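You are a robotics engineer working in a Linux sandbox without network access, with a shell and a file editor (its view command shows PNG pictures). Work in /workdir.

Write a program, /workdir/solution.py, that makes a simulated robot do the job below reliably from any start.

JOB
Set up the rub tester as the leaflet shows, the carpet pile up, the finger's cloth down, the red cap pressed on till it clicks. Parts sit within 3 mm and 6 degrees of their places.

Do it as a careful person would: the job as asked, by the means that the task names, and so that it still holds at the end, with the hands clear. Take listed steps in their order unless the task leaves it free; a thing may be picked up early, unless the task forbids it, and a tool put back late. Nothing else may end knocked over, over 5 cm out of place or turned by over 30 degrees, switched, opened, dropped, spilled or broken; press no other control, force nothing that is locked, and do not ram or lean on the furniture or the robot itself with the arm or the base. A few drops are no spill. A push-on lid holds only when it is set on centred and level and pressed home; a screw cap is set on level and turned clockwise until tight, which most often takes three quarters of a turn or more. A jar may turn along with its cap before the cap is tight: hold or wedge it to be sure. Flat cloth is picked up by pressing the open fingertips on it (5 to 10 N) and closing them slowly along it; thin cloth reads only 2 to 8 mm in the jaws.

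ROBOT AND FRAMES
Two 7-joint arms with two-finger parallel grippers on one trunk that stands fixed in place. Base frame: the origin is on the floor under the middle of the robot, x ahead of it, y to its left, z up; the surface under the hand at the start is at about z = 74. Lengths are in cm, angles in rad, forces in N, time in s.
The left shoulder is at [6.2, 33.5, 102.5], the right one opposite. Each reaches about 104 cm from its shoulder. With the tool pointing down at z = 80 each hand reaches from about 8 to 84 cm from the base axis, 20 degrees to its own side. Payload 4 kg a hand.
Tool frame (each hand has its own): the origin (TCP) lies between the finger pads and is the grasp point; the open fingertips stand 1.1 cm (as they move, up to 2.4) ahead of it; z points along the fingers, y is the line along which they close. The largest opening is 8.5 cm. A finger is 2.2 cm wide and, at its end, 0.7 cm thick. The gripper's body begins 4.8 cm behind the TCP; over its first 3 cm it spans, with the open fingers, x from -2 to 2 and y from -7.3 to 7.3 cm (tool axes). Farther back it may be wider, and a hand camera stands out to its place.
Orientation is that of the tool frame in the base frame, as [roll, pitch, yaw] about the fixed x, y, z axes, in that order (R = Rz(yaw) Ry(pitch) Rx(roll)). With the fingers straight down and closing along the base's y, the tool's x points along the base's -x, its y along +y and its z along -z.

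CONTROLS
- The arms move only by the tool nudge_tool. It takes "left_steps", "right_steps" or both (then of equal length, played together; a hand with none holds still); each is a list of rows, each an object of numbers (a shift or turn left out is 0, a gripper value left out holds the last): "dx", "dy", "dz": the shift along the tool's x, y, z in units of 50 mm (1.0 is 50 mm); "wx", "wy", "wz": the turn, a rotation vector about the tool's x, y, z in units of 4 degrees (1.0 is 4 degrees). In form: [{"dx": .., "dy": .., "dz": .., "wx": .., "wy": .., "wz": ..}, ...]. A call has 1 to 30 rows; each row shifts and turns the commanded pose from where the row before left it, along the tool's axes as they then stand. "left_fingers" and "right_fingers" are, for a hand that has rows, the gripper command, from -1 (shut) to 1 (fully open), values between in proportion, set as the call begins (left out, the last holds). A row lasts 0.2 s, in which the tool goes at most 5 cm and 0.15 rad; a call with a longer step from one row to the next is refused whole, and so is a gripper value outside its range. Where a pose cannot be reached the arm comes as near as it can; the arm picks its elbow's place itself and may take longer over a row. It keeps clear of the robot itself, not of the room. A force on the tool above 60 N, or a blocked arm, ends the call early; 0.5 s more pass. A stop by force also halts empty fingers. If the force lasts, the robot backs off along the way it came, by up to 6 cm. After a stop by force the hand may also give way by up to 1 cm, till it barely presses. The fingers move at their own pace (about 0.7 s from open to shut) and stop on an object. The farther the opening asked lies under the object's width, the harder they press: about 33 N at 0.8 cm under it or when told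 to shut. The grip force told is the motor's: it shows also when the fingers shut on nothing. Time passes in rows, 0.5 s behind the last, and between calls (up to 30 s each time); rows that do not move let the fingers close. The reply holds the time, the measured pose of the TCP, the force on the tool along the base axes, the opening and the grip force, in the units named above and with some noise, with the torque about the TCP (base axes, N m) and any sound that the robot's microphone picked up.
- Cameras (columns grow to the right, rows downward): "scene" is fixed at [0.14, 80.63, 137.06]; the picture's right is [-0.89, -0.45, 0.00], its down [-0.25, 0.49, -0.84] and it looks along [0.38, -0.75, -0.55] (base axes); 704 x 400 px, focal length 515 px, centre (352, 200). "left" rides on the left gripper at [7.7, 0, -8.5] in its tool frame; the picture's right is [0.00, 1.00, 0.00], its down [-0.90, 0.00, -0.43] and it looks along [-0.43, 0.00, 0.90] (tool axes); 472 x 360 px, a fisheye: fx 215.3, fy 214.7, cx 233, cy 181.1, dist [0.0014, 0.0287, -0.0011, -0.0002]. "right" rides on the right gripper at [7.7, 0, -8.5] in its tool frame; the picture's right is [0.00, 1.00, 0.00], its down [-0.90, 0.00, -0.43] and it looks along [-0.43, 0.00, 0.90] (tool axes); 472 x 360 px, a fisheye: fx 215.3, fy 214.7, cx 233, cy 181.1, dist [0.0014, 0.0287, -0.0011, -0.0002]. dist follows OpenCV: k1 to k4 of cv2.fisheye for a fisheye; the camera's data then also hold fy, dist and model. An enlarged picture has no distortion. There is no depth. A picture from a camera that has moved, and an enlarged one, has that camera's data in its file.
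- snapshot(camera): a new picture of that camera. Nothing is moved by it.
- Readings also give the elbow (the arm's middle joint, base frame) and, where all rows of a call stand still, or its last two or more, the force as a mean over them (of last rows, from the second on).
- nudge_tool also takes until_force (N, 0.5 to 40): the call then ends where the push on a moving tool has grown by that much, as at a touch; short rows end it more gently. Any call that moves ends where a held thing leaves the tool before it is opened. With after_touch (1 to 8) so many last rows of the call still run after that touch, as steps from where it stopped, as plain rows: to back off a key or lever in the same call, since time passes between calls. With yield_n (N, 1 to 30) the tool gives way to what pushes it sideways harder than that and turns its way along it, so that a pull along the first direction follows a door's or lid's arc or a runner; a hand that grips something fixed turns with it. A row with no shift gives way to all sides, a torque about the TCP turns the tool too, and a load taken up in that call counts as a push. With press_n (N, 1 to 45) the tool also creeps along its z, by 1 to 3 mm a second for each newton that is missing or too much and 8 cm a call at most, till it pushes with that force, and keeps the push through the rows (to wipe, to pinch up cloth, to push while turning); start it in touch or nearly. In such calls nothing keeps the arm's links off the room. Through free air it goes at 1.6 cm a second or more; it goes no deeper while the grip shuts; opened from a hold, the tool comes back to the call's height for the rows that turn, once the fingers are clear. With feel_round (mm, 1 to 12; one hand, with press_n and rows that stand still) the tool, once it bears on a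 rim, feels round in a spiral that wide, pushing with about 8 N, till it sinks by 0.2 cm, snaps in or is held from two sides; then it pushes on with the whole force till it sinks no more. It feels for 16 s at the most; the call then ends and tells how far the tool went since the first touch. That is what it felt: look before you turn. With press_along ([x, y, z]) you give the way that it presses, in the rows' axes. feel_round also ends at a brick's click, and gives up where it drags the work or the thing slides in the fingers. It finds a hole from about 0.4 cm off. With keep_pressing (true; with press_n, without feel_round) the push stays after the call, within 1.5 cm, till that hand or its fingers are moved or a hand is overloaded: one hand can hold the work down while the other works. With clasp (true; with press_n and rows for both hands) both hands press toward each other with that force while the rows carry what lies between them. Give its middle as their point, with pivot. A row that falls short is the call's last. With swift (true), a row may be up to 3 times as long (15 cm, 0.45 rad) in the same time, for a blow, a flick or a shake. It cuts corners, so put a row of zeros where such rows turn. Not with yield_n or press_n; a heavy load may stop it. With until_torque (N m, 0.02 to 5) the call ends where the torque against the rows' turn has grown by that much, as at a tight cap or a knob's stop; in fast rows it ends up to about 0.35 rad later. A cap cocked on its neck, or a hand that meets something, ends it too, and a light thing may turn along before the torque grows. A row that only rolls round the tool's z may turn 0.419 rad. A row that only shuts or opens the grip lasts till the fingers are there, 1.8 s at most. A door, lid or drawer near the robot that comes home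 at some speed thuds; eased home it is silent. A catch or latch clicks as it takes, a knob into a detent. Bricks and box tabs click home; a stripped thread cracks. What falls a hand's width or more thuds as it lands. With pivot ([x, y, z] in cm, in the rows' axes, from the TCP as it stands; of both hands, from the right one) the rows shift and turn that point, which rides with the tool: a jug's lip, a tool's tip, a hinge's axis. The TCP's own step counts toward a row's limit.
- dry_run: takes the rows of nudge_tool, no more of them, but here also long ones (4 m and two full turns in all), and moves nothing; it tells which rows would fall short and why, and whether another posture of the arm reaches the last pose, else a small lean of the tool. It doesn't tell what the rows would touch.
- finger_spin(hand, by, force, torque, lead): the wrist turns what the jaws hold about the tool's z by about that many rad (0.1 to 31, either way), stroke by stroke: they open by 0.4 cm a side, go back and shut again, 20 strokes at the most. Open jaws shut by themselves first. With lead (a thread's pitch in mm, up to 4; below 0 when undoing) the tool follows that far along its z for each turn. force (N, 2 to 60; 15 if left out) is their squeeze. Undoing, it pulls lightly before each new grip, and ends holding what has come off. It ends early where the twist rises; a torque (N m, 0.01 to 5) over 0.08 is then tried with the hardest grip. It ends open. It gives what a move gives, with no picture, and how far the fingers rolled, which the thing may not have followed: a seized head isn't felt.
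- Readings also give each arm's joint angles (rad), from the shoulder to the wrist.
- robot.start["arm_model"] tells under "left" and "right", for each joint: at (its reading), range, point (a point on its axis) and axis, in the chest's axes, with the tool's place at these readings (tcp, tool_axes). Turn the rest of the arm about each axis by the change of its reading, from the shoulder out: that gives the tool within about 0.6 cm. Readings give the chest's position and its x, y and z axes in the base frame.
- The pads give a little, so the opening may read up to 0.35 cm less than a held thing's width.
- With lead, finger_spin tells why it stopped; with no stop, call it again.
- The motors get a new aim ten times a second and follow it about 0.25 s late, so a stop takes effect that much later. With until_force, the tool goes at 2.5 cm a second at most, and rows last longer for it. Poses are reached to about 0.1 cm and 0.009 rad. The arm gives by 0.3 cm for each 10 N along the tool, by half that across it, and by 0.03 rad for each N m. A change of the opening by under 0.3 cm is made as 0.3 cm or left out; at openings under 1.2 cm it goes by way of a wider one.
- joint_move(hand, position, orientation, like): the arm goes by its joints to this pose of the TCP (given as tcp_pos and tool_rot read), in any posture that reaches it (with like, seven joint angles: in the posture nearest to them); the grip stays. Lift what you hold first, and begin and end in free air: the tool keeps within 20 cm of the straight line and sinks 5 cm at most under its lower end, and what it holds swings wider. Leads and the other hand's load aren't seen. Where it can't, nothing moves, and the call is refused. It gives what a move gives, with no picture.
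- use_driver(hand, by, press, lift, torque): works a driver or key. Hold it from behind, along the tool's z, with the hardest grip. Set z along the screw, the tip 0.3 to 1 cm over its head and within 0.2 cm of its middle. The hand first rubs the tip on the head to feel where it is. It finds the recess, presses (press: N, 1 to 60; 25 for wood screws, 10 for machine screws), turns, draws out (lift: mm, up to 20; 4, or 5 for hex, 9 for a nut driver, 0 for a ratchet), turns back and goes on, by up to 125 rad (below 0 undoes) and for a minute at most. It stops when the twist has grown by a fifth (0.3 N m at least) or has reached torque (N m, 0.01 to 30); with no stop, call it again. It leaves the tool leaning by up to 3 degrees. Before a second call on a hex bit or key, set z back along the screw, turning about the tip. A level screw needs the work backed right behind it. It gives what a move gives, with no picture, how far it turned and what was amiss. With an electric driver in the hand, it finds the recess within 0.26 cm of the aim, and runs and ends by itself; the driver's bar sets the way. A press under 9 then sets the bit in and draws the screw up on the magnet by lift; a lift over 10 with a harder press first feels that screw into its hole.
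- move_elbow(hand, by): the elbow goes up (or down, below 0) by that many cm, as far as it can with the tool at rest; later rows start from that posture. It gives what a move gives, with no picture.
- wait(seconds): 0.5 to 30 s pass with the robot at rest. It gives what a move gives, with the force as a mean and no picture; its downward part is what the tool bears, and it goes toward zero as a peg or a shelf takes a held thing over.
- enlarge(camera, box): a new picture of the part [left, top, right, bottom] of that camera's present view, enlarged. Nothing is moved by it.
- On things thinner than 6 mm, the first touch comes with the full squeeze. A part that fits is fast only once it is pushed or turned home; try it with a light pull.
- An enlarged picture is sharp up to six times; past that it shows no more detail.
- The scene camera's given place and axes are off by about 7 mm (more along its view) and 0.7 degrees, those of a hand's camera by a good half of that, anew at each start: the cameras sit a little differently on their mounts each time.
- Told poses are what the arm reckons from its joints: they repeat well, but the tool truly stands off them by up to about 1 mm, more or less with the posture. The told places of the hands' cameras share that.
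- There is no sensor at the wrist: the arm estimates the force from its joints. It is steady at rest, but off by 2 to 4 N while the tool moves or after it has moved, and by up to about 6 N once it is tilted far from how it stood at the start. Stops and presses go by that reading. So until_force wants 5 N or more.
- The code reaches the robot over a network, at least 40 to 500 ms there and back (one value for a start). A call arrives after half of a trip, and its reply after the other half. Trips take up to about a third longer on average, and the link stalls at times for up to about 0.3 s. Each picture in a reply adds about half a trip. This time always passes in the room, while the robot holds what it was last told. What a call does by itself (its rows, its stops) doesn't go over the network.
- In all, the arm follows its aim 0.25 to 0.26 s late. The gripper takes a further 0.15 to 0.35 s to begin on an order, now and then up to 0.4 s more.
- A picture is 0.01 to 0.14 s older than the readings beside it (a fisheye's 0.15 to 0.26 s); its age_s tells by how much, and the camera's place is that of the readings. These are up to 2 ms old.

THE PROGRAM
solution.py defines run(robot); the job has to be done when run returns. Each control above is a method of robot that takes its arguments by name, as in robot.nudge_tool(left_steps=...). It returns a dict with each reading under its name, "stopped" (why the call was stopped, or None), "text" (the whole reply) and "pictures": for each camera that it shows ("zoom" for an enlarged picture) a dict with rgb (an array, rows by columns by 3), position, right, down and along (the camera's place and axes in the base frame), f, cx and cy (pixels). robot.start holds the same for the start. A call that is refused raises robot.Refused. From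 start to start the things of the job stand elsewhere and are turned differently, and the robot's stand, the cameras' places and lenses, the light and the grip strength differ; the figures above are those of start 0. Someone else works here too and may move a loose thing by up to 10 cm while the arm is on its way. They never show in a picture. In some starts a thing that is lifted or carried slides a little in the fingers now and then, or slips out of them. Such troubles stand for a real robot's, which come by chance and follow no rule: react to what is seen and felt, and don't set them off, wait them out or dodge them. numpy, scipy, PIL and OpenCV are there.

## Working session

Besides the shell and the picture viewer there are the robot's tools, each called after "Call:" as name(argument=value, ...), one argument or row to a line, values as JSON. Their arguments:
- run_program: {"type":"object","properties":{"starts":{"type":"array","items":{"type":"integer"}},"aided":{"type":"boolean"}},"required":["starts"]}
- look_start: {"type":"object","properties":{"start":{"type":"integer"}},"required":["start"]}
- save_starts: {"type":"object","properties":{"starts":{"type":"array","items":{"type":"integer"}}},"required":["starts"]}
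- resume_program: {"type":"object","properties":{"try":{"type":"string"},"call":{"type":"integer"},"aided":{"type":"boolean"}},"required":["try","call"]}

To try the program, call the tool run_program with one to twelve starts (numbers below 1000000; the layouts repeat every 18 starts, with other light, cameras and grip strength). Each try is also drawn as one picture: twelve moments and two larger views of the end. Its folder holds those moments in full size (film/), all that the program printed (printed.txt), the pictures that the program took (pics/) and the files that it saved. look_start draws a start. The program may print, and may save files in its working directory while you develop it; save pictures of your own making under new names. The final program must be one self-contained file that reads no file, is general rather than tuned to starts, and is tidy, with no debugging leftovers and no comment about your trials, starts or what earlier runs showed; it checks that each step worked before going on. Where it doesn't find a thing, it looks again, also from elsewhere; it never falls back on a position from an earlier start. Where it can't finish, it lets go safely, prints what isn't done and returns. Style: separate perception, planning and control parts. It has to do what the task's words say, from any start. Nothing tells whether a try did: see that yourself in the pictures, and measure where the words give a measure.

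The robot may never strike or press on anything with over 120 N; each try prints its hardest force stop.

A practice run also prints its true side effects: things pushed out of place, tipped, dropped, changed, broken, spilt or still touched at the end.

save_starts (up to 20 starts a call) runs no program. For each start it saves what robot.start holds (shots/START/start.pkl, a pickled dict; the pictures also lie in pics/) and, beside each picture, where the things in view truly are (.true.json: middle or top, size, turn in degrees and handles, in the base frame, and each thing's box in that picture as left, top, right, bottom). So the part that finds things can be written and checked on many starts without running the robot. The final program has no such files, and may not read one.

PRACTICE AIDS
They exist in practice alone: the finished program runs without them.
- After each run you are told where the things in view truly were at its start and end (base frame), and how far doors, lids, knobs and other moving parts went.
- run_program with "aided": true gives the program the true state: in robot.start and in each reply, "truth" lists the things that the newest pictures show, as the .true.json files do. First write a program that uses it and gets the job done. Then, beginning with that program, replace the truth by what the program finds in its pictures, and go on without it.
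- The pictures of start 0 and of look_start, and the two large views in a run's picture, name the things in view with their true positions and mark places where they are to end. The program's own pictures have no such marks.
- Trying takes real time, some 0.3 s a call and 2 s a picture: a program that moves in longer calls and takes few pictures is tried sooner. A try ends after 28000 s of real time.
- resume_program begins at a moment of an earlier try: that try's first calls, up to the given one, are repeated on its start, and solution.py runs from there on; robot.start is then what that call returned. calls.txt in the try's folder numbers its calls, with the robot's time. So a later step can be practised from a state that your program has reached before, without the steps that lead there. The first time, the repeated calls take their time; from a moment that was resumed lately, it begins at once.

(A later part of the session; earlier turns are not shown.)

```bash
cd /workdir && wc -l src/*.py && cat src/a_geometry.py src/b_models.py
```

```text
  313 src/a_geometry.py
  158 src/b_models.py
  700 src/c_perception.py
  313 src/d_planning.py
  547 src/e_control.py
 2031 total
"""Sets up the rub tester: carpet, frame, crank block, arm, cap, finger, weight.

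Lengths are in cm, angles in rad, and poses are 4 x 4 matrices. The file has five
parts: geometry, models, perception, planning and control.
"""
import contextlib
import heapq
import itertools
from collections import Counter
from dataclasses import dataclass
from functools import cached_property, lru_cache

import cv2
import numpy as np
from scipy.spatial.transform import Rotation

# ======================================================================================
# Geometry
# ======================================================================================

X, Y, Z = np.eye(3)
OWN, STEEL, PLAIN = range(3)
RANDOM = np.random.default_rng(0)


def pose(place=(0, 0, 0), turn=(0, 0, 0)):
    """The pose at a place, turned by a rotation vector; or many of them."""
    place, turn = np.broadcast_arrays(np.asarray(place, float), turn)
    out = np.tile(np.eye(4), place.shape[:-1] + (1, 1))
    turns = Rotation.from_rotvec(np.array(turn, float).reshape(-1, 3)).as_matrix()
    out[..., :3, :3] = turns.reshape(place.shape + (3,))
    out[..., :3, 3] = place
    return out


def inverse(frame):
    return np.linalg.inv(frame)


def apply(frame, points):
    """The points, as a frame carries them; or a row of points for each of many frames."""
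    place = frame[:3, 3] if frame.ndim == 2 else frame[:, None, :3, 3]
    return np.asarray(points) @ frame[..., :3, :3].swapaxes(-1, -2) + place


def shifted(frame, by):
    out = frame.copy()
    out[:3, 3] += by
    return out


def at_height(frame, z):
    return shifted(frame, (z - frame[2, 3]) * Z)


def turn_of(frame):
    return Rotation.from_matrix(frame[:3, :3]).as_rotvec()


def yaw_of(frame):
    return np.arctan2(frame[1, 0], frame[0, 0])


def tilt_of(frame):
    """The angle between a frame's z and the vertical."""
    return np.arccos(np.clip(frame[2, 2], -1, 1))


def unit(vectors):
    return vectors / (np.linalg.norm(vectors, axis=-1, keepdims=True) + 1e-12)


def span(low, high, step):
    """The middles of equal pieces, each about a step long."""
    count = max(1, round((high - low) / step))
    return low + (np.arange(count) + 0.5) * (high - low) / count


def within(limit, step):
    count = int(limit / step + 1e-6)
    return step * np.arange(-count, count + 1)


def around(count):
    angles = span(0, 2 * np.pi, 2 * np.pi / count)
    return np.stack([np.cos(angles), np.sin(angles), np.zeros(count)], axis=1)


def grid(*axes):
    return np.stack(np.meshgrid(*axes, indexing="ij"), axis=-1)


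class Shape:
    """Convex solids, with samples of the edges that a camera can see on them.

    A solid is an array of planes (normal, offset). An edge sample is a point, a tangent,
    the normals of the two faces that meet there, and the radius by which they are
    rounded. A mark, such as a hole's rim, has only one face. A sample's paint tells
    which colour ends at it: the shape's own, that of steel, or none.
    """

    def __init__(self, colour=None, step=0.25, round=False):
        self.colour, self.step, self.round = colour, step, round
        self.solids = []
        self.edges = np.zeros((0, 4, 3))
        self.radii = np.zeros(0)
        self.paints = np.zeros(0, int)

    def _add(self, points, tangent, face, other, radius, paint):
        rows = np.stack(np.broadcast_arrays(points, tangent, face, other), axis=1)
        self.edges = np.concatenate([self.edges, rows])
        self.radii = np.r_[self.radii, np.full(len(rows), radius)]
        self.paints = np.r_[self.paints, np.full(len(rows), paint)]
        return self

    def _ring(self, radius):
        return around(max(12, int(2 * np.pi * radius / self.step)))

    def solid(self, xs, ys, zs, frame=np.eye(4)):
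        """A box without edges to see."""
        ends, normals = np.sort([xs, ys, zs], axis=1), np.r_[-frame[:3, :3].T, frame[:3, :3].T]
        self.solids.append(np.c_[normals, np.r_[-ends[:, 0], ends[:, 1]] + normals @ frame[:3, 3]])
        return self

    def wires(self, xs, ys, zs, rounding=0.0, frame=np.eye(4), rims=(0, 1), paint=OWN):
        """The edges of a box; rims chooses among those of its bottom and its top."""
        inner, axes = np.sort([xs, ys, zs], axis=1) + [rounding, -rounding], frame[:3, :3].T
        for along, a, b in ((0, 1, 2), (1, 0, 2), (2, 0, 1)):
            for i, j in itertools.product((0, 1), rims if b == 2 else (0, 1)):
                points = (span(*inner[along], self.step)[:, None] * axes[along]
                          + inner[a, i] * axes[a] + inner[b, j] * axes[b] + frame[:3, 3])
                self._add(points, axes[along], (2 * i - 1) * axes[a], (2 * j - 1) * axes[b],
                          rounding, paint)
        return self

    def box(self, xs, ys, zs, frame=np.eye(4), **looks):
        return self.solid(xs, ys, zs, frame).wires(xs, ys, zs, frame=frame, **looks)

    def cylinder(self, x, radius, zs, roundings=(0, 0), rims=(0, 1), paint=OWN):
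        normals = np.concatenate([around(16), [-Z, Z]])
        self.solids.append(np.c_[normals, np.r_[radius + normals[:16, 0] * x, -zs[0], zs[1]]])
        axis = x * X + span(zs[0] + roundings[0], zs[1] - roundings[1], self.step)[:, None] * Z
        for i, j in itertools.product((-1, 1), (-1, 1)):
            self._add(axis, Z, i * X, j * Y, radius, paint)
        out = self._ring(radius)
        for end in rims:
            face, rounding = (2 * end - 1) * Z, roundings[end]
            points = x * X + zs[end] * Z + (radius - rounding) * out - rounding * face
            self._add(points, np.cross(Z, out), face, out, rounding, paint)
        return self

    def pin(self, x, radius, zs, tip, taper):
        """An upright pin that narrows over its last stretch to a flat tip."""
        self.cylinder(x, radius, (zs[0], zs[1] - taper), rims=(), paint=STEEL)
        self.solids[-1][-1, 3] = zs[1]
        return self.lid(x, tip, zs[1])

    def lid(self, x, radius, z):
        """The bright top of a round piece of steel."""
        out = self._ring(radius)
        return self._add(x * X + z * Z + radius * out, np.cross(Z, out), Z, out - Z, 0.0, STEEL)

    def circle(self, x, radius, z, face=Z):
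        out = self._ring(radius)
        return self._add(x * X + z * Z + radius * out, np.cross(Z, out), face, 0 * Z, 0.0, PLAIN)

    def line(self, start, end, face=Z):
        start, way = np.array(start, float), np.subtract(end, start)
        points = start + span(0, np.linalg.norm(way), self.step)[:, None] * unit(way)
        return self._add(points, unit(way), face, 0 * Z, 0.0, PLAIN)

    def rectangle(self, xs, half, z, face=Z):
        corners = [(xs[0], -half, z), (xs[1], -half, z), (xs[1], half, z), (xs[0], half, z)]
        for start, end in zip(corners, corners[1:] + corners[:1]):
            self.line(start, end, face)
        return self

    def outline(self, eyes, every=1):
        """For each eye and edge sample: its place, the way outward, and how many faces show."""
        points, tangents, faces, others = self.edges[::every].astype(np.float32).transpose(1, 0, 2)
        sight = eyes[..., None, :].astype(np.float32) - points
        fronts = ((sight * faces).sum(-1) > 0).astype(int) + ((sight * others).sum(-1) > 0)
        outward = unit(np.cross(tangents, sight))
        outward *= np.where((outward * (faces + others)).sum(-1, keepdims=True) < 0, -1, 1)
        return points + outward * self.radii[::every, None], outward, fronts

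    @cached_property
    def skin(self):
        """Points on the surface, along all edges."""
        points, _, faces, others = self.edges.transpose(1, 0, 2)
        return points + unit(faces + others) * self.radii[:, None]

    @cached_property
    def corners(self):
        """The corners of the box around the shape."""
        return np.array(list(itertools.product(*zip(self.skin.min(0), self.skin.max(0)))))

    @cached_property
    def size(self):
        return np.ptp(self.skin, axis=0)

    @cached_property
    def centre(self):
        """The middle of the shape without its pins."""
        bulk = self.skin[self.paints == OWN]
        return (bulk.min(axis=0) + bulk.max(axis=0)) / 2

    @cached_property
    def landmarks(self):
        """Points by which two poses of the shape are compared."""
        return self.corners * ([0, 0, 1] if self.round else 1)


@dataclass(frozen=True, eq=False)
class Body:
    """A shape at a pose."""
    shape: Shape
    frame: np.ndarray

    @cached_property
    def skin(self):
        return apply(self.frame, self.shape.skin)

    @cached_property
    def cover(self):
        """Points all over the side of it that faces up."""
        low, high = self.skin.min(axis=0), self.skin.max(axis=0)
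        above = grid(span(low[0], high[0], 0.4), span(low[1], high[1], 0.4), [high[2] + 1])
        above, fall = above.reshape(-1, 3), (low[2] - high[2] - 1) * Z
        shares = self.meets(above, above + fall)
        return np.r_[self.skin, above[shares < 1] + shares[shares < 1, None] * fall]

    @property
    def middle(self):
        return apply(self.frame, self.shape.centre)

    @property
    def bottom(self):
        return self.skin[:, 2].min()

    @property
    def top(self):
        return self.skin[:, 2].max()

    def shifted(self, by):
        return Body(self.shape, shifted(self.frame, by))

    def on_level(self, z):
        """The body raised or lowered until its lowest point is at this height."""
        return self.shifted((z - self.bottom) * Z)

    def meets(self, starts, ends, margin=0.0):
        """After what share of each way it meets the body, grown by a margin; else infinity."""
        back = inverse(self.frame)
        starts, ways = apply(back, starts), (ends - starts) @ self.frame[:3, :3]
        shares = np.full(len(ways), np.inf)
        for planes in self.shape.solids:
            rise = ways @ planes[:, :3].T + 1e-12
            crossing = (planes[:, 3] + margin - starts @ planes[:, :3].T) / rise
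            enter = np.where(rise < 0, crossing, 0).max(axis=1, initial=0)
            leave = np.where(rise > 0, crossing, 1).min(axis=1, initial=1)
            shares = np.where(enter < leave, np.minimum(shares, enter), shares)
        return shares

    def distance(self, points):
        """A lower bound of each point's distance from the body; negative inside it."""
        points = apply(inverse(self.frame), points)
        return np.min([(points @ planes[:, :3].T - planes[:, 3]).max(axis=-1)
                       for planes in self.shape.solids], axis=0)

    def offset(self, other):
        """How far any landmark lies from its like on the other body."""
        marks = self.shape.landmarks
        return np.linalg.norm(apply(self.frame, marks) - apply(other.frame, marks), axis=1).max()

    def gap(self, others, limit=2.0):
        """The least distance from other bodies, up to a limit."""
        gaps = [limit]
        for other in others:
            for a, b in ((self, other), (other, self)):
                near = ((b.skin > a.skin.min(0) - limit) & (b.skin < a.skin.max(0) + limit)).all(1)
                if near.any():
                    gaps.append(a.distance(b.skin[near]).min())
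        return min(gaps)


class Relief:
    """A map of how high some bodies stand over a floor, each widened by a margin."""

    CELL, CORNER, SIZE = 0.5, np.array([-20, -80]), np.array([280, 360])

    def __init__(self, bodies, floor, margin):
        self.floor = floor
        tops = np.full(self.SIZE, floor, np.float32)
        for body in bodies:
            np.maximum.at(tops, self.cells(body.cover), body.cover[:, 2])
        side = 2 * round(margin / self.CELL) + 1
        self.tops = cv2.dilate(tops, cv2.getStructuringElement(cv2.MORPH_ELLIPSE, (side, side)))

    def cells(self, points):
        cells = np.clip((points[..., :2] - self.CORNER) / self.CELL, 0, self.SIZE - 1).astype(int)
        return cells[..., 0], cells[..., 1]

    def height_of(self, points):
        """How far the nearest of these points is above what lies under it."""
        return (points[..., 2] - self.tops[self.cells(points)]).min(axis=-1)

    @cached_property
    def room(self):
        """For each cell, how far the bare floor extends around it."""
        bare = (self.tops < self.floor + 0.1).astype(np.uint8)
        return self.CELL * cv2.distanceTransform(bare, cv2.DIST_L2, 3)


# ======================================================================================
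# Models: the tester, its parts and the gripper
# ======================================================================================
# The tester's frame lies on the bench under the spindle, with x toward the carpet's bed
# and y toward the leaflet. A part's frame lies in the middle of its underside, with x
# along its length.

BED_X, BED_Z, POST_X = 20.5, 3.0, 9.0
FRONT_Y, RIG_X = -30.5, 49.0
CRANK_PIN, SMALL_HOLE, BIG_HOLE = -2.0, -10.3, 9.9
BOTH = np.array([-1, 1])


def tester_shape():
    shape = Shape("teal", step=0.4)
    shape.box((-5, 30), 5.5 * BOTH, (0, BED_Z), rounding=0.3)
    shape.box(5 * BOTH, 5.5 * BOTH, (BED_Z - 0.6, 5), rounding=0.3)
    shape.step = 0.2
    shape.circle(0, 2.3, 5.02)
    shape.pin(0, 0.5, (5, 6.4), tip=0.35, taper=0.3)
    shape.pin(1.6, 0.3, (5, 6.2), tip=0.2, taper=0.3)
    shape.cylinder(POST_X, 0.9, (BED_Z, 6.6), (0, 0.05), rims=(1,), paint=PLAIN)
    shape.pin(POST_X, 0.4, (6.6, 8.8), tip=0.25, taper=0.4)
    fence = dict(zs=(BED_Z, BED_Z + 0.5), rounding=0.13, paint=PLAIN)
    for end in BOTH:
        shape.pin(BED_X + end * 7.5, 0.3, (BED_Z, 5.8), tip=0.15, taper=0.4)
        shape.line((BED_X - 4.4, end * 2.5, BED_Z), (BED_X + 4.4, end * 2.5, BED_Z))
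        shape.box(BED_X + end * np.array([6.6, 7.0]), 2.6 * BOTH, **fence)
        for side in BOTH:
            shape.box(BED_X + end * np.array([4.5, 7.0]), (side * 2.6, side * 3.0), **fence)
    return shape


def plate(colour, length, width, height, holes, slot=None):
    """A flat part as it shows, which is a little smaller for its bevelled edges."""
    xs, ys, zs = (length / 2 - 0.03) * BOTH, (width / 2 - 0.03) * BOTH, (0, height)
    shape = Shape(colour).wires(xs, ys, zs)
    for z, face in ((0, -Z), (height, Z)):
        for x, radius in holes:
            shape.circle(x, radius, z, face)
        if slot:
            shape.rectangle(*slot, z, face)
    if not slot:
        return shape.solid(xs, ys, zs)
    for end, slot_end, side in zip(xs, slot[0], BOTH):
        shape.solid((end, slot_end), ys, zs).solid(xs, (side * slot[1], side * ys[1]), zs)
    return shape


def leaflet_shape():
    """A propped A3 board. Its frame lies in the middle of its foot, with y toward its back."""
    slope = pose(turn=-0.47 * X)
    shape = Shape("grey", step=0.8).wires(21 * BOTH, (0, 0.1), (0, 29.7), frame=slope)
    return shape.solid(21 * BOTH, (0, 0.1), (0, 29.7), slope).solid(16 * BOTH, (0, 8), (0, 29), slope)


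class Grip:
    """Two faces for the jaws: the part's axis across them, and points midway between them."""

    def __init__(self, axis, width, xs=(0,), ys=(0,), zs=(0,)):
        self.axis, self.width, self.points = axis, width, grid(xs, ys, zs).reshape(-1, 3)


@dataclass(frozen=True, eq=False)
class Part:
    name: str
    shape: Shape
    seat: tuple           # x and z of its underside on the tester
    entry: float          # how far over its seat it first meets a fence, pin or hole
    carrier: str          # the thing that decides where exactly it sits
    grips: list           # it is fitted with the first of them
    likes: int = 1        # how many turns about its upright axis look alike
    flips: bool = False   # whether it is the same upside down
    topples: tuple = ()   # turns from which it falls back upright
    sides: tuple = ()     # turns in which it stays


TESTER, LEAFLET = tester_shape(), leaflet_shape()
# The room that the other rig on the bench takes up, in the tester's frame.
RIG = (Shape(step=1.0).box((RIG_X, 90), (FRONT_Y, 6.5), (0, 3)).box((RIG_X, 90), (-17, 9), (0, 12))
       .box((RIG_X, 90), (3, 30), (0, 27)))
CARPET = Part(
    "carpet", Shape("purple").box(6.47 * BOTH, 2.47 * BOTH, (0, 0.3), rims=(0,))
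    .box(6.45 * BOTH, 2.45 * BOTH, (0.3, 0.8), rims=(1,)),
    seat=(BED_X, BED_Z), entry=0.5, carrier="tester",
    grips=[Grip(Y, 5.0, within(5, 1.25), zs=[0.45]), Grip(Z, 0.8, within(5, 2.5), BOTH, [0.4])],
    likes=2, topples=(1.1 * Y, 0.9 * X), sides=(np.pi * Y,))
FRAME = Part(
    "frame", plate("grey", 16.8, 5.8, 0.9, [(-7.5, 0.38), (7.5, 0.38)], (5.6 * BOTH, 1.6)),
    seat=(BED_X, 4.0), entry=1.8, carrier="tester",
    grips=[Grip(Y, 5.8, within(7, 1.4), zs=[0.5]), Grip(Y, 1.3, within(4, 2), 2.25 * BOTH, [0.5]),
           Grip(Z, 0.9, within(6, 3), 2.25 * BOTH, [0.45])],
    likes=2, flips=True, topples=(0.9 * X,))
BLOCK = Part(
    "block", plate("black", 6.0, 2.8, 1.6, [(0.4, 0.58), (2.0, 0.38)])
    .pin(CRANK_PIN, 0.4, (1.6, 4.2), tip=0.25, taper=0.4),
    seat=(-0.4, 5.0), entry=1.4, carrier="tester",
    grips=[Grip(Y, 2.8, within(2, 1), zs=[0.7]), Grip(X, 6.0, zs=[0.7]),
           Grip(Z, 1.6, (0.5, 1.8), zs=[0.8])],
    sides=(np.pi / 2 * X, -np.pi / 2 * X, np.pi / 2 * Y))
ARM = Part(
    "arm", plate("yellow", 23.4, 3.0, 1.0, [(SMALL_HOLE, 0.48), (BIG_HOLE, 0.88)],
                 ((0.3, 5.9), 0.48)),
    seat=(7.9, 6.6), entry=2.6, carrier="block",
    grips=[Grip(Y, 3.0, within(9, 1.5), zs=[0.5]), Grip(Z, 1.0, within(9, 3), zs=[0.5])],
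    flips=True, topples=(0.9 * X,))
CAP = Part(
    "cap", Shape("red", 0.15, round=True).cylinder(0, 1.2, (0, 2.4), (0.04, 0.5)),
    seat=(-2.4, 7.6), entry=1.6, carrier="arm",
    grips=[Grip(Y, 2.4, zs=[1.1]), Grip(Z, 2.45, zs=[1.2])], likes=24, sides=(np.pi / 2 * Y,))
FINGER = Part(
    "finger", Shape("grey", 0.15, round=True).cylinder(0, 0.8, (0, 5.2), rims=(0,))
    .lid(0, 0.8, 5.2).pin(0, 0.4, (5.2, 7.6), tip=0.25, taper=0.4),
    seat=(17.8, 4.0), entry=3.6, carrier="arm",
    grips=[Grip(Y, 1.6, zs=(1.2, 3.0, 4.4)), Grip(Y, 0.8, zs=[6.8])],
    likes=24, sides=(np.pi / 2 * Y,))
WEIGHT = Part(
    "weight", Shape("blue", round=True).cylinder(0, 2.3, (0, 2.2), (0.05, 0.05))
    .circle(0, 0.58, 2.2).circle(0, 0.58, 0, -Z),
    seat=(17.8, 9.2), entry=2.4, carrier="finger",
    grips=[Grip(Y, 4.6, zs=[0.9]), Grip(Z, 2.2, (0, 1.3), zs=[1.1])],
    likes=24, flips=True, topples=(0.7 * X,))
PARTS = CARPET, FRAME, BLOCK, ARM, CAP, FINGER, WEIGHT


def likenesses(part, frame):
    """The poses in which a part looks as it does in this one."""
    spins = pose(turn=np.arange(part.likes)[:, None] * 2 * np.pi / part.likes * Z)
    over = pose(2 * part.shape.centre[2] * Z, np.pi * X)
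    return frame @ (np.r_[spins, spins @ over] if part.flips else spins)


def fingertip(opening):
    """How far the fingertips stand ahead of the TCP; they swing on links."""
    return np.sqrt(5.74 ** 2 - (opening / 2 - 0.544) ** 2) - 3.28


@lru_cache(maxsize=None)
def gripper_shape(opening):
    """The gripper in the tool frame."""
    shape, half, tip = Shape("black", step=0.4), opening / 2, fingertip(opening)
    for side in BOTH:
        shape.box(1.1 * BOTH, (side * half, side * (half + 0.8)), (tip - 3.8, tip))
        shape.box(1.1 * BOTH, (side * half, side * (half + 1.5)), (tip - 3.8, tip - 1.2))
        shape.box(1.4 * BOTH, (side * half, side * (half + 2.4)), (tip - 5.0, tip - 3.5))
        for start, end, wide in (((half + 2.55, tip - 5.1), (6.2, -7.5), 1.4),
                                 ((half + 0.8, tip - 4.2), (1.3, -7.7), 2.0)):
            way = np.subtract(end, start) * [side, 1]
            link = pose((0, side * start[0], start[1]), np.arctan2(way[1], way[0]) * X)
            shape.box(wide * BOTH, (-0.6, np.hypot(*way) + 0.6), 0.65 * BOTH, link)
    return shape.box(3.8 * BOTH, 4.3 * BOTH, (-16, -6.3))


# The hand's camera and the arm's last link, in the tool frame.
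WRIST = (Shape(step=1.0).box((3.8, 10.5), 2.4 * BOTH, (-14, -7.3))
         .box(5 * BOTH, 5 * BOTH, (-36, -16)))
```

```bash
cd /workdir && cat src/c_perception.py
```

```text
# ======================================================================================
# Perception
# ======================================================================================

# Tests on log(red / green), log(blue / green) and log(green), each less the bench's own.
COLOURS = dict(
    teal=lambda red, blue, light: (red < -0.2) & (blue > 0) & (blue < 0.4),
    purple=lambda red, blue, light: (red > -0.05) & (blue > 0.3) & (light < -0.4),
    tan=lambda red, blue, light: (abs(red - 0.07) < 0.06) & (abs(blue + 0.15) < 0.09),
    grey=lambda red, blue, light: (abs(red) < 0.16) & (blue > 0.08) & (light > -0.7),
    black=lambda red, blue, light: (abs(red) < 0.2) & (abs(blue) < 0.3) & (light < -0.75),
    yellow=lambda red, blue, light: blue < -0.5,
    red=lambda red, blue, light: red > 0.45,
    blue=lambda red, blue, light: (red < -0.15) & (blue > 0.42))
FAR = 200.0


class Lens:
    """Maps points in a camera's frame to pixels."""

    def __init__(self, data):
        self.focal = np.array([data["f"], data.get("fy", data["f"])])
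        self.centre = np.array([data["cx"], data["cy"]])
        self.fisheye = data["dist"] if data.get("model") == "fisheye" else None
        self.size = np.array(data["rgb"].shape[1::-1])

    def pixels(self, points):
        flat, depth = points[..., :2], points[..., 2:]
        if self.fisheye is None:
            return self.centre + self.focal * flat / np.maximum(depth, 1e-3)
        reach = np.linalg.norm(flat, axis=-1, keepdims=True) + 1e-9
        angle = np.arctan2(reach, depth)
        bent = angle * np.polyval(np.r_[self.fisheye[::-1], 1], angle ** 2)
        return self.centre + self.focal * flat * bent / reach

    def rays(self, pixels):
        flat = (pixels - self.centre) / self.focal
        if self.fisheye is None:
            return unit(np.c_[flat, np.ones(len(flat))])
        angle = bent = np.linalg.norm(flat, axis=1, keepdims=True)
        for _ in range(3):
            angle = bent / np.polyval(np.r_[self.fisheye[::-1], 1], angle ** 2)
        return np.c_[unit(flat) * np.sin(angle), np.cos(angle)]

    def holds(self, pixels):
        inside = ((pixels > 4) & (pixels < self.size - 4)).all(axis=-1)
        if self.fisheye is not None:
            inside &= np.linalg.norm(pixels - self.centre, axis=-1) < 0.47 * self.size[0]
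        return inside


class Camera:
    """A hand's camera: its wide lens, its mount on the tool, and how it sees the bench."""

    def __init__(self, data, tool):
        axes = np.stack([data["right"], data["down"], data["along"]], axis=1)
        self.mount = inverse(tool) @ pose(data["position"], Rotation.from_matrix(axes).as_rotvec())
        self.lens = Lens(data)
        self.bench_tint = None

    def boxes(self, tool, points, longest=250):
        """The boxes of the wide view that have to be enlarged to show these points."""
        pixels = self.lens.pixels(apply(inverse(tool @ self.mount), points))
        pixels = pixels[self.lens.holds(pixels)]
        if not len(pixels):
            return []
        low, high = pixels.min(axis=0), pixels.max(axis=0) + 1
        sides = (high - low) / np.ceil((high - low) / longest)
        half = max(55, sides.max() / 2 + 8)
        middles = np.clip(grid(*map(span, low, high, sides)), half, self.lens.size - half)
        return [[int(edge) for edge in np.r_[m - half, m + half]] for m in middles.reshape(-1, 2)]


def sample(image, pixels):
    """The image's values at pixels."""
    flat = (pixels - 0.5).astype(np.float32).reshape(-1, 2)
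    rows = np.pad(flat, ((0, 256 - len(flat) % 256), (0, 0))).reshape(-1, 256, 2)
    values = cv2.remap(image, rows, None, cv2.INTER_LINEAR, borderMode=cv2.BORDER_REPLICATE)
    values = values.reshape((-1,) + image.shape[2:])[:len(flat)]
    return values.reshape(pixels.shape[:-1] + image.shape[2:])


def blurred(image, sigma):
    return cv2.GaussianBlur(image.astype(np.float32), (0, 0), sigma)


class Picture:
    """A picture from a hand's camera, with the tool's pose when it was taken."""

    def __init__(self, data, camera, tool, opening):
        self.camera, self.tool, self.lens = camera, tool, Lens(data)
        self.gripper = Body(gripper_shape(round(max(opening, 0), 1)), tool)
        self.rgb = data["rgb"]
        self.depths = {}

    @property
    def frame(self):
        return self.tool @ self.camera.mount

    @property
    def eye(self):
        return self.frame[:3, 3]

    def pixels(self, points):
        return self.lens.pixels(apply(inverse(self.frame), points))

    def shows(self, points, others=()):
        """Which points lie in the picture, behind neither the gripper nor other bodies."""
        seen = self.lens.holds(self.pixels(points))
        for body in (self.gripper, *others):
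            seen[seen] = body.meets(self.eye, points[seen], margin=0.08) > 1
        return seen

    def scale_at(self, point):
        """Pixels to the cm at a point."""
        return self.lens.focal[0] / np.linalg.norm(point - self.eye)

    def depth_of(self, body):
        """For every fourth pixel, how far from the eye it meets a body."""
        if body not in self.depths:
            pixels = grid(*(span(0, side, 4) for side in self.lens.size)).transpose(1, 0, 2)
            outline = self.pixels(body.skin)
            near = ((pixels > outline.min(0) - 8) & (pixels < outline.max(0) + 8)).all(axis=-1)
            ends = apply(self.frame, FAR * self.lens.rays(pixels[near]))
            self.depths[body] = np.full(near.shape, FAR, np.float32)
            self.depths[body][near] = FAR * np.minimum(1, body.meets(self.eye, ends, 0.08))
        return self.depths[body]

    @cached_property
    def tints(self):
        red, green, blue = np.log(blurred(self.rgb, 1.3) + 6).transpose(2, 0, 1)
        return np.dstack([red - green, blue - green, green])

    @cached_property
    def colours(self):
        """The tints less the bench's, whose brightness is taken from this picture."""
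        colours = self.tints - self.camera.bench_tint
        bench = (np.abs(colours) < [0.04, 0.06, 0.6]).all(axis=-1)
        if bench.mean() > 0.1:
            colours[..., 2] -= np.median(colours[..., 2][bench])
        return colours

    def mask(self, colour):
        return COLOURS[colour](*self.colours.transpose(2, 0, 1))

    def coloured(self, colour, points):
        """Which points show in a colour."""
        return COLOURS[colour](*sample(self.colours, self.pixels(points)).T)

    @cached_property
    def levels(self):
        """The picture with its grain, and the tufts of the carpet's pile, smoothed out."""
        levels = blurred(self.rgb, 0.8) + 15
        pile = (blurred(self.mask("purple"), 1.5) > 0.5)[..., None]
        even = blurred(levels * pile, 8) / (blurred(pile, 8)[..., None] + 1e-6)
        share = np.clip(2 * blurred(pile, 1.5) - 1, 0, 1)[..., None]
        return levels + share * (even - levels)

    @cached_property
    def edge_field(self):
        """Edges as vectors at twice the angle of their normal, of a length up to 1."""
        levels = blurred(self.levels, 0.8)
        mean = levels.mean(axis=2, keepdims=True)
        dx, dy = (cv2.Sobel(levels, -1, *order) / (8 * mean) for order in ((1, 0), (0, 1)))
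        doubled = np.dstack([(dx * dx - dy * dy).sum(axis=2), (2 * dx * dy).sum(axis=2)])
        return doubled / (np.linalg.norm(doubled, axis=2, keepdims=True) + 0.04 ** 2)


def learn_bench_tint(pictures, points):
    tints = [sample(p.tints, p.pixels(points[p.shows(points)])) for p in pictures]
    pictures[0].camera.bench_tint = np.median(np.concatenate(tints), axis=0)


# ---- fitting a shape's edges to pictures ----------------------------------------------

@dataclass
class Matches:
    """Edge samples of a shape, and the picture's edges that were found beside them."""
    picture: Picture
    points: np.ndarray
    normals: np.ndarray
    found: np.ndarray
    strength: np.ndarray

    def misses(self, mount, frame):
        """How many pixels each sample lies off its edge, with the shape at this pose."""
        points = apply(inverse(self.picture.tool @ mount) @ frame, self.points)
        return ((self.picture.lens.pixels(points) - self.found) * self.normals).sum(axis=1)


def match_edges(picture, mount, body, others, reach):
    """Looks across each visible edge of the body for the best step in colour."""
    eye = (picture.tool @ mount)[:3, 3]
    points, _, fronts = body.shape.outline(apply(inverse(body.frame), eye))
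    keep = fronts == 1
    world = apply(body.frame, points[keep])
    keep[keep] = picture.shows(world, others) & (body.meets(eye, world, margin=-0.06) > 1)
    points, tangents = points[keep], body.shape.edges[keep, 1]
    seen_as = inverse(picture.tool @ mount) @ body.frame
    pixels = picture.lens.pixels(apply(seen_as, points))
    along = unit(picture.lens.pixels(apply(seen_as, points + 0.02 * tangents)) - pixels)
    normals = along[:, ::-1] * [-1, 1]
    offsets = np.arange(-reach - 1, reach + 1.25, 0.5)
    spots = (pixels[:, None, None] + offsets[:, None, None] * normals[:, None, None]
             + np.linspace(-3, 3, 5)[:, None] * along[:, None, None])
    profile = sample(picture.levels, spots).mean(axis=2)
    step = np.linalg.norm(profile[:, 2:] - profile[:, :-2], axis=-1)
    before, middle, after, offsets = step[:, :-2], step[:, 1:-1], step[:, 2:], offsets[2:-2]
    peaks = np.where((middle >= before) & (middle > after), middle, 0)
    best = np.argmax(np.sqrt(peaks) * np.exp(-(offsets / reach) ** 2), axis=1)
    each = np.arange(len(best))
    before, middle, after, peak = (a[each, best] for a in (before, middle, after, peaks))
    fine = np.clip(0.25 * (after - before) / (2 * middle - before - after + 1e-9), -0.5, 0.5)
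    found = pixels + (offsets[best] + fine)[:, None] * normals
    contrast = peak / profile[each, best + 2].mean(axis=1)
    return Matches(picture, points, normals, found, np.clip((contrast - 0.015) / 0.04, 0, 1))


def fit(shape, pictures, frames, spread, others=(), reach=8):
    """Fits parameters so that the shape's edges fall on those in the pictures.

    frames(parameters) gives the camera's mount and the shape's pose. The parameters start
    at 0 and are expected within their spread. Returns the two frames, and the share of the
    visible edges that the pictures bear out.
    """
    spread = np.asarray(spread, float)
    values, identity = np.zeros(len(spread)), np.eye(len(spread))

    def misses(trial):
        both = frames(trial * spread)
        return np.concatenate([m.misses(*both) for m in matches])

    for window in np.round(np.r_[np.geomspace(reach, 4, 1 + reach // 3), 4, 4]):
        mount, frame = frames(values * spread)
        matches = [match_edges(p, mount, Body(shape, frame), others, window) for p in pictures]
        if sum(len(m.points) for m in matches) < 15:
            return mount, frame, 0.0
        strength, miss = np.concatenate([m.strength for m in matches]), misses(values)
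        slopes = np.stack([(misses(values + 1e-3 * e) - miss) / 1e-3 if s else 0 * miss
                           for e, s in zip(identity, spread)], axis=1)
        change = np.zeros(len(values))
        for scale in window * np.array([1.0, 0.7, 0.5, 0.4, 0.35]):
            weights = 0.3 * strength / (1 + ((miss + slopes @ change) / scale) ** 2) ** 2
            change = -np.linalg.solve((slopes.T * weights) @ slopes + identity,
                                      (slopes.T * weights) @ miss + values)
        values = values + change
    slack = np.concatenate([np.full(len(m.points), max(2, 0.07 * m.picture.scale_at(frame[:3, 3])))
                            for m in matches])
    return *frames(values * spread), float(np.mean(strength * (np.abs(misses(values)) < slack)))


def moved(shape, frame, change):
    """The frame, shifted and turned about the shape's centre by six numbers in its own axes."""
    return frame @ pose(shape.centre + change[..., :3], change[..., 3:]) @ pose(-shape.centre)


def refine(body, pictures, spread, others=(), reach=6):
    """The body at the nearby pose that fits the pictures best, and the support for it."""
    pictures = [p for p in pictures if p.lens.holds(p.pixels(body.skin)).any()]
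    if not pictures:
        return body, 0.0
    mount = pictures[0].camera.mount
    _, frame, support = fit(body.shape, pictures,
                            lambda change: (mount, moved(body.shape, body.frame, change)),
                            spread, others, reach)
    return Body(body.shape, frame), support


# ---- searching for a shape ------------------------------------------------------------

UPRIGHT, FREE = np.array([1, 1, 0, 0, 0, 1]), np.ones(6)


class View:
    """What a picture tells about one shape, less what known bodies explain."""

    def __init__(self, picture, shape, others):
        self.picture, self.shape = picture, shape
        size = tuple(picture.lens.size)
        known = [picture.gripper, *others]
        depth = np.min([picture.depth_of(body) for body in known], axis=0)
        self.depth = cv2.resize(depth, size, interpolation=cv2.INTER_NEAREST)
        masks = picture.mask(shape.colour), picture.mask("grey")
        if shape is CARPET.shape:
            masks[OWN][blurred(picture.mask("tan"), 3) > 0.6] = True
        fresh = np.ones(size[::-1], np.uint8)
        for body in others:
            if body.shape.colour == shape.colour:
                masks[OWN][cv2.resize(picture.depth_of(body), size) < FAR - 1] = False
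            points, _, fronts = body.shape.outline(apply(inverse(body.frame), picture.eye))
            keep = (fronts == 1) & self.sees(apply(body.frame, points), slack=0.6)[1]
            ends = [apply(body.frame, points + 0.15 * side * body.shape.edges[:, 1]) for side in BOTH]
            strokes = picture.pixels(np.stack(ends, axis=1)[keep].reshape(-1, 3)).reshape(-1, 2, 2)
            cv2.polylines(fresh, strokes.astype(np.int32), False, 0, 3)
        self.edges = picture.edge_field * fresh[..., None]
        self.gaps = np.dstack([cv2.distanceTransform((~mask).astype(np.uint8), cv2.DIST_L2, 3)
                               for mask in masks])
        self.layers = {}

    def sees(self, points, slack=0.3):
        """The pixels of points, and whether nothing known hides them."""
        pixels = self.picture.pixels(points)
        far = np.linalg.norm(points - self.picture.eye, axis=-1)
        return pixels, self.picture.lens.holds(pixels) & (far < sample(self.depth, pixels) + slack)

    def score(self, frames, slack):
        """For each pose: how well edges and colour bear it out, and how much of it shows."""
        every = 1 + int(len(self.shape.radii) * min(slack, 0.6) / 60)
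        turns, places = frames[:, :3, :3].transpose(0, 2, 1), frames[:, None, :3, 3]
        eyes = ((self.picture.eye - places) @ frames[:, :3, :3])[:, 0]
        points, outward, fronts = self.shape.outline(eyes, every)
        shows = (fronts == 1) | ((fronts == 2) & (self.shape.radii[::every] < 0.1))
< truncated lines 314-416 >
        test = {CARPET.shape: View.shows_backing, CAP.shape: View.shows_bore}.get(self.shape)
        if test and sum(test(view, body) for view in self.views) > 0:
            body = Body(self.shape, moved(self.shape, body.frame, np.r_[0, 0, 0, np.pi * X]))
        return Sighting(body, support, *self.judge(body.frame[None], 0.12)[:, 0])

    def patches(self, room, front):
        """Clumps of the points in a room that have the shape's colour from all sides.

        What is seen against the floor, before the bench's front at this x, doesn't count.
        """
        votes = np.zeros(len(room))
        for view in self.views:
            pixels, seen = view.sees(room)
            ways = room - view.picture.eye
            seen &= room[:, 0] + ways[:, 0] * (self.bench_z - room[:, 2]) / ways[:, 2] > front
            votes += seen * np.where(sample(view.gaps, pixels)[:, OWN] < 2, 1, -1.5)
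        points = room[votes > 0][np.argsort(-votes[votes > 0])]
        radius, patches = 0.6 * np.linalg.norm(self.shape.size), []
        while len(points) and len(patches) < 40:
            near = np.linalg.norm(points - points[0], axis=1) < radius
            near |= np.linalg.norm(points - points[near].mean(axis=0), axis=1) < radius
            patches.append(points[near])
            points = points[~near]
        return patches

    def guesses(self, patch, freedom, count):
        """Random poses, each with the shape's length along two points of a patch."""
        a, b, c = (patch[RANDOM.integers(len(patch), size=count)] for _ in range(3))
        places = (a + b + c + patch.mean(axis=0)) / 4
        ways = unit(b - a + RANDOM.normal(0, 0.2, a.shape))
        angles = np.c_[RANDOM.uniform(-np.pi, np.pi, count), -np.arcsin(ways[:, 2]),
                       np.arctan2(ways[:, 1], ways[:, 0])]
        angles[::2, :2] = np.round(angles[::2, :2] / (np.pi / 2)) * np.pi / 2
        lying = np.pi / 2 * Y * self.shape.round
        if freedom is UPRIGHT:
            angles[:, :2], lying, places[:, 2] = 0, 0 * Y, self.bench_z + self.shape.centre[2]
        frames = pose(places, Rotation.from_euler("xyz", angles).as_rotvec())
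        return frames @ pose(turn=lying) @ pose(-self.shape.centre)

    def find(self, room, front, freedom):
        """The best sighting anywhere in a room, or None."""
        flips = [Z] if freedom is UPRIGHT else [X, Y, Z]
        groups = [self.guesses(patch, freedom, 300) for patch in self.patches(room, front)]
        if not groups:
            return None
        groups.sort(key=lambda frames: -self.score(frames, 0.6).max())
        frames = [self.climb(frames, freedom, 0.8, 12, flips) for frames in groups[:6]]
        frames = self.best(np.concatenate(frames), 0.15, 3)
        if freedom is FREE:
            bulk = self.shape.centre + RANDOM.uniform(-0.5, 0.5, (99, 3)) * self.shape.size
            others = self.guesses(apply(frames[0], bulk), freedom, 2000)
            frames = [*frames, *self.climb(others, freedom, 0.6, 70, flips)]
        return max((self.sighting(frame, freedom) for frame in frames), key=lambda s: s.score)

    def follow(self, body, freedom, slack):
        """The best sighting near where a body is expected, which holds unless it is beaten."""
        changes = RANDOM.normal(size=(200, 6)) * self.steps * freedom * slack
        frames = self.climb(moved(self.shape, body.frame, changes), freedom, slack / 2, 8)
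        expected, seen = self.sighting(body.frame, freedom), self.sighting(frames[0], freedom)
        note("   follow", f"{expected.support:.2f} {expected.score:.0f}/{expected.shown:.0f} or {seen.support:.2f} {seen.score:.0f}/{seen.shown:.0f}", seen.body.offset(expected.body))
        return seen if seen.quality > expected.quality + 0.05 else expected


@dataclass
class Sighting:
    body: Body
    support: float  # the share of its visible edges that the pictures bear out
    score: float    # the length of edge that speaks for it, less that against it
    shown: float    # the length of its outline that was in view

    @property
    def quality(self):
        """Up to 1 where edges and colour agree with it; 0 where too little was in view."""
        return (self.support + min(1, self.score / self.shown)) / 2 if self.shown > 3 else 0.0


# ---- how a camera sits on its hand ----------------------------------------------------

def find_tester(pictures, bench_z):
    """The tester and a first correction of the mount, from views of the whole bench; or None."""
    learn_bench_tint(pictures, grid(span(36, 48, 1), span(-10, 40, 1), [bench_z]).reshape(-1, 3))
    room = grid(span(40, 80, 1), span(-15, 50, 1), bench_z + np.array([1.5, BED_Z]))
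    sighting = Search(TESTER, pictures, [], bench_z).find(room.reshape(-1, 3), 40, UPRIGHT)
    if sighting is None:
        return None
    mount = pictures[0].camera.mount
    tester, support = fit_mount(sighting.body.on_level(bench_z), pictures, reach=24)
    note("tester", sighting.support, support, tester.frame[:3, 3])
    if support > 0.7:
        return tester
    pictures[0].camera.mount = mount
    return None


def find_leaflet(tester, pictures):
    """The leaflet; where it isn't made out, all the room behind the tester is left to it."""
    search = Search(LEAFLET, pictures, [tester], tester.frame[2, 3])
    x, y, yaw = grid(span(-5, 40, 2), span(5, 27, 1.2), within(0.45, 0.09)).reshape(-1, 3).T
    frames = tester.frame @ pose(np.c_[x, y, 0 * x], yaw[:, None] * Z)
    sighting = search.sighting(search.climb(frames, UPRIGHT, 1.2, 16)[0], UPRIGHT)
    note("leaflet", sighting.support, sighting.score, sighting.shown, apply(sighting.body.frame, 9.4 * Y), np.degrees(yaw_of(sighting.body.frame)))
    if sighting.quality > 0.4:
        return sighting.body
    return Body(LEAFLET, tester.frame @ pose((15, 6, 0)))


def fit_mount(tester, pictures, reach):
    """Corrects the camera's mount, and the tester's pose, from views of the tester."""
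    camera = pictures[0].camera
    mount = camera.mount

    def frames(values):
        return mount @ pose(values[:3], values[3:6]), moved(TESTER, tester.frame, values[6:])

    spread = [0.3] * 3 + [0.006] * 3 + [1, 1, 0, 0, 0, 0.03]
    camera.mount, frame, support = fit(TESTER, pictures, frames, spread, reach=reach)
    return Body(TESTER, frame), support


def shift_mount(camera, tool, tester, by):
    """Shifts the camera, as held at this pose of the tool, along with the tester it saw."""
    camera.mount = inverse(tool) @ shifted(tool @ camera.mount, by)
    return tester.shifted(by)


# ---- where everything is --------------------------------------------------------------

class Scene:
    """Where the tester stands, where each part was last seen, and which are fitted."""

    def __init__(self, tester):
        self.bodies = {"tester": tester}
        self.fitted = set()

    @property
    def origin(self):
        return self.bodies["tester"].frame

    @property
    def bench_z(self):
        return self.origin[2, 3]

    @property
    def loose(self):
        return [part for part in PARTS if part.name in self.bodies and part not in self.fitted]

    def others(self, name):
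        return [body for other, body in self.bodies.items() if other != name]

    def seat_of(self, part):
        """The part as it is to sit on its carrier, given the play in the pins."""
        seat = self.origin @ pose((part.seat[0], 0, part.seat[1]))
        if part.carrier not in (fitted.name for fitted in self.fitted):
            return Body(part.shape, seat)
        carrier = self.bodies[part.carrier].frame
        if part is ARM:
            pin = apply(carrier, CRANK_PIN * X)
            way = apply(self.origin, POST_X * X) - pin
            seat = pose((*pin[:2], seat[2, 3]), np.arctan2(way[1], way[0]) * Z)
            return Body(part.shape, seat @ pose(-SMALL_HOLE * X))
        spot = {CAP: SMALL_HOLE * X, FINGER: BIG_HOLE * X, WEIGHT: 7.0 * Z}[part]
        seat[:2, 3] = apply(carrier, spot)[:2]
        return Body(part.shape, seat)

    def is_in_place(self, part):
        """Whether the part was last seen where the leaflet has it."""
        seat = self.seat_of(part)
        return part.name in self.bodies and any(
            Body(part.shape, frame).offset(seat) < 0.35
            for frame in likenesses(part, self.bodies[part.name].frame))

    def stands(self, body):
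        """Whether a body stands upright on the bench."""
        return tilt_of(body.frame) < 0.03 and abs(body.bottom - self.bench_z) < 0.3

    def search(self, part, pictures, held=False):
        return Search(part.shape, pictures, self.others(part.name), self.bench_z, held)

    def forget(self, part):
        self.bodies.pop(part.name, None)
        self.fitted.discard(part)

    def keep(self, part, body):
        """Notes where a part is; one that is nearly on the bench is on it."""
        if body.bottom < self.bench_z + 0.3:
            body = body.on_level(self.bench_z)
        frames = likenesses(part, body.frame)[::part.likes]
        self.bodies[part.name] = Body(part.shape, frames[frames[:, 2, 2].argmax()])

    def locate(self, part, pictures, room, thorough=True, least=0.4):
        """Searches a room for a part, and tells whether it is found."""
        search, front = self.search(part, pictures), apply(self.origin, FRONT_Y * Y)[0]
        room = room[self.bodies["leaflet"].distance(room) > 0.6]
        heights = (room[:, 2] - self.bench_z) / part.shape.size[2]
        sightings = [search.find(room[(heights > 0) & (heights < 1)], front, UPRIGHT)]
        if thorough or not sightings[0] or sightings[0].quality < 0.6:
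            sightings += [search.sighting(self.seat_of(part).frame, UPRIGHT),
                          search.find(room[heights > 0], front, FREE)]
        note("locate", part.name, *[s and f"{s.support:.2f} {s.score:.0f}/{s.shown:.0f}" for s in sightings])
        sightings = [s for s in sightings if s and s.quality > least]
        if sightings:
            merits = np.array([s.score * s.support for s in sightings])
            nearly_best = merits >= merits.max() - 0.07 * abs(merits.max())
            self.keep(part, sightings[nearly_best.argmax()].body)
            note("   at", apply(inverse(self.origin), self.bodies[part.name].middle), (inverse(self.origin) @ self.bodies[part.name].frame)[:3, 2])
        return bool(sightings)

    def locate_anywhere(self, part, pictures, thorough=True, but=()):
        """Searches the whole bench, but for the surroundings of some points."""
        room = grid(span(-28, RIG_X, 0.5), span(FRONT_Y, 20, 0.5), span(0, 12, 0.6))
        room = apply(self.origin, room.reshape(-1, 3))
        for point in but:
            room = room[np.linalg.norm(room - point, axis=1) > 4]
        return self.locate(part, pictures, room, thorough)

    def locate_near(self, part, pictures, point):
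        room = grid(*[within(part.shape.size.max() / 2 + 2, 0.4)] * 3).reshape(-1, 3)
        return self.locate(part, pictures, point + room, least=0.5)

    def is_gone(self, part, pictures):
        """Whether the pictures show the part's last place, but neither its colour nor its edges."""
        body, others = self.bodies[part.name], self.others(part.name)
        points = body.cover[len(body.skin):] + 0.1 * Z
        coloured = np.concatenate([p.coloured(part.shape.colour, points[p.shows(points, others)])
                                   for p in pictures])
        _GONE.append(f"{part.name[:3]} {coloured.sum()}/{len(coloured)}/{len(points)} {refine(body, pictures, np.repeat([0.1, 0.0], 3), others)[1]:.2f}")
        return (len(coloured) > 0.25 * len(points) and coloured.mean() < 0.4
                and refine(body, pictures, np.repeat([0.1, 0.0], 3), others)[1] < 0.5)

    def review(self, pictures, thorough):
        """Brings all up to date from views of the whole bench; returns the parts that it sought."""
        self.bodies["leaflet"] = find_leaflet(self.bodies["tester"], pictures)
        plainest_last, sought = (ARM, CAP, WEIGHT, CARPET, FRAME, BLOCK, FINGER), []
        for part in sorted(plainest_last, key=lambda part: part.name in self.bodies):
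            if part.name not in self.bodies or self.is_gone(part, pictures):
                sought.append(part)
                self.forget(part)
                self.locate_anywhere(part, pictures, thorough)
        return sought

    def follow(self, part, pictures):
        """Measures a loose part anew; tells whether it is about where it was."""
        body = self.bodies[part.name]
        freedom, slack, least = (UPRIGHT, 1.0, 0.65) if self.stands(body) else (FREE, 0.3, 0.5)
        sighting = self.search(part, pictures).follow(body, freedom, slack)
        note("follow", part.name, sighting.support, f"{sighting.score:.0f}/{sighting.shown:.0f}", sighting.body.offset(body))
        if sighting.quality > least:
            self.keep(part, sighting.body)
        return sighting.quality > least

    def follow_held(self, part, grip, pictures):
        """Measures a part that may have slid or turned between the jaws; tells if it is there."""
        freedom, body = np.r_[1 - grip.axis, grip.axis], self.bodies[part.name]
        sighting = self.search(part, pictures, held=True).follow(body, freedom, 1.0)
        change = inverse(body.frame) @ sighting.body.frame
        note("held", part.name, sighting.support, f"{sighting.score:.0f}/{sighting.shown:.0f}", apply(change, part.shape.centre) - part.shape.centre, turn_of(change))
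        if sighting.quality > 0.55:
            self.bodies[part.name] = sighting.body
        return sighting.quality > 0.55

    def measure(self, name, pictures, spread):
        """Refines the pose of the tester, with all that is on it, or of a fitted part."""
        before = self.bodies[name]
        after, support = refine(before, pictures, spread, self.others(name), reach=5)
        local = inverse(self.origin) @ after.frame
        note("  measure", name, support, local[:3, 3], turn_of(local))
        if support > 0.5:
            riders = [part.name for part in self.fitted] if name == "tester" else []
            for each in [name, *riders]:
                body = self.bodies[each]
                self.bodies[each] = Body(body.shape, after.frame @ inverse(before.frame) @ body.frame)
        return support > 0.5

    def align(self, pictures, part=None):
        """Measures the tester and a part on it in the same pictures; tells if both show."""
        seen = self.measure("tester", pictures, (0.1, 0.1, 0.03, 0, 0, 0.003))
        return self.measure(part, pictures, (0.1, 0.1, 0.005, 0, 0, 0.03)) if part else seen

    def confirms(self, part, pictures):
        """Whether a fitted part is still there and, unless others cover it, exactly in place."""
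        if part in (CARPET, BLOCK, FINGER):
            return not self.is_gone(part, pictures)
        return (self.measure(part.name, pictures, (0.1, 0.1, 0.1, 0, 0, 0.02))
                and self.is_in_place(part))
```

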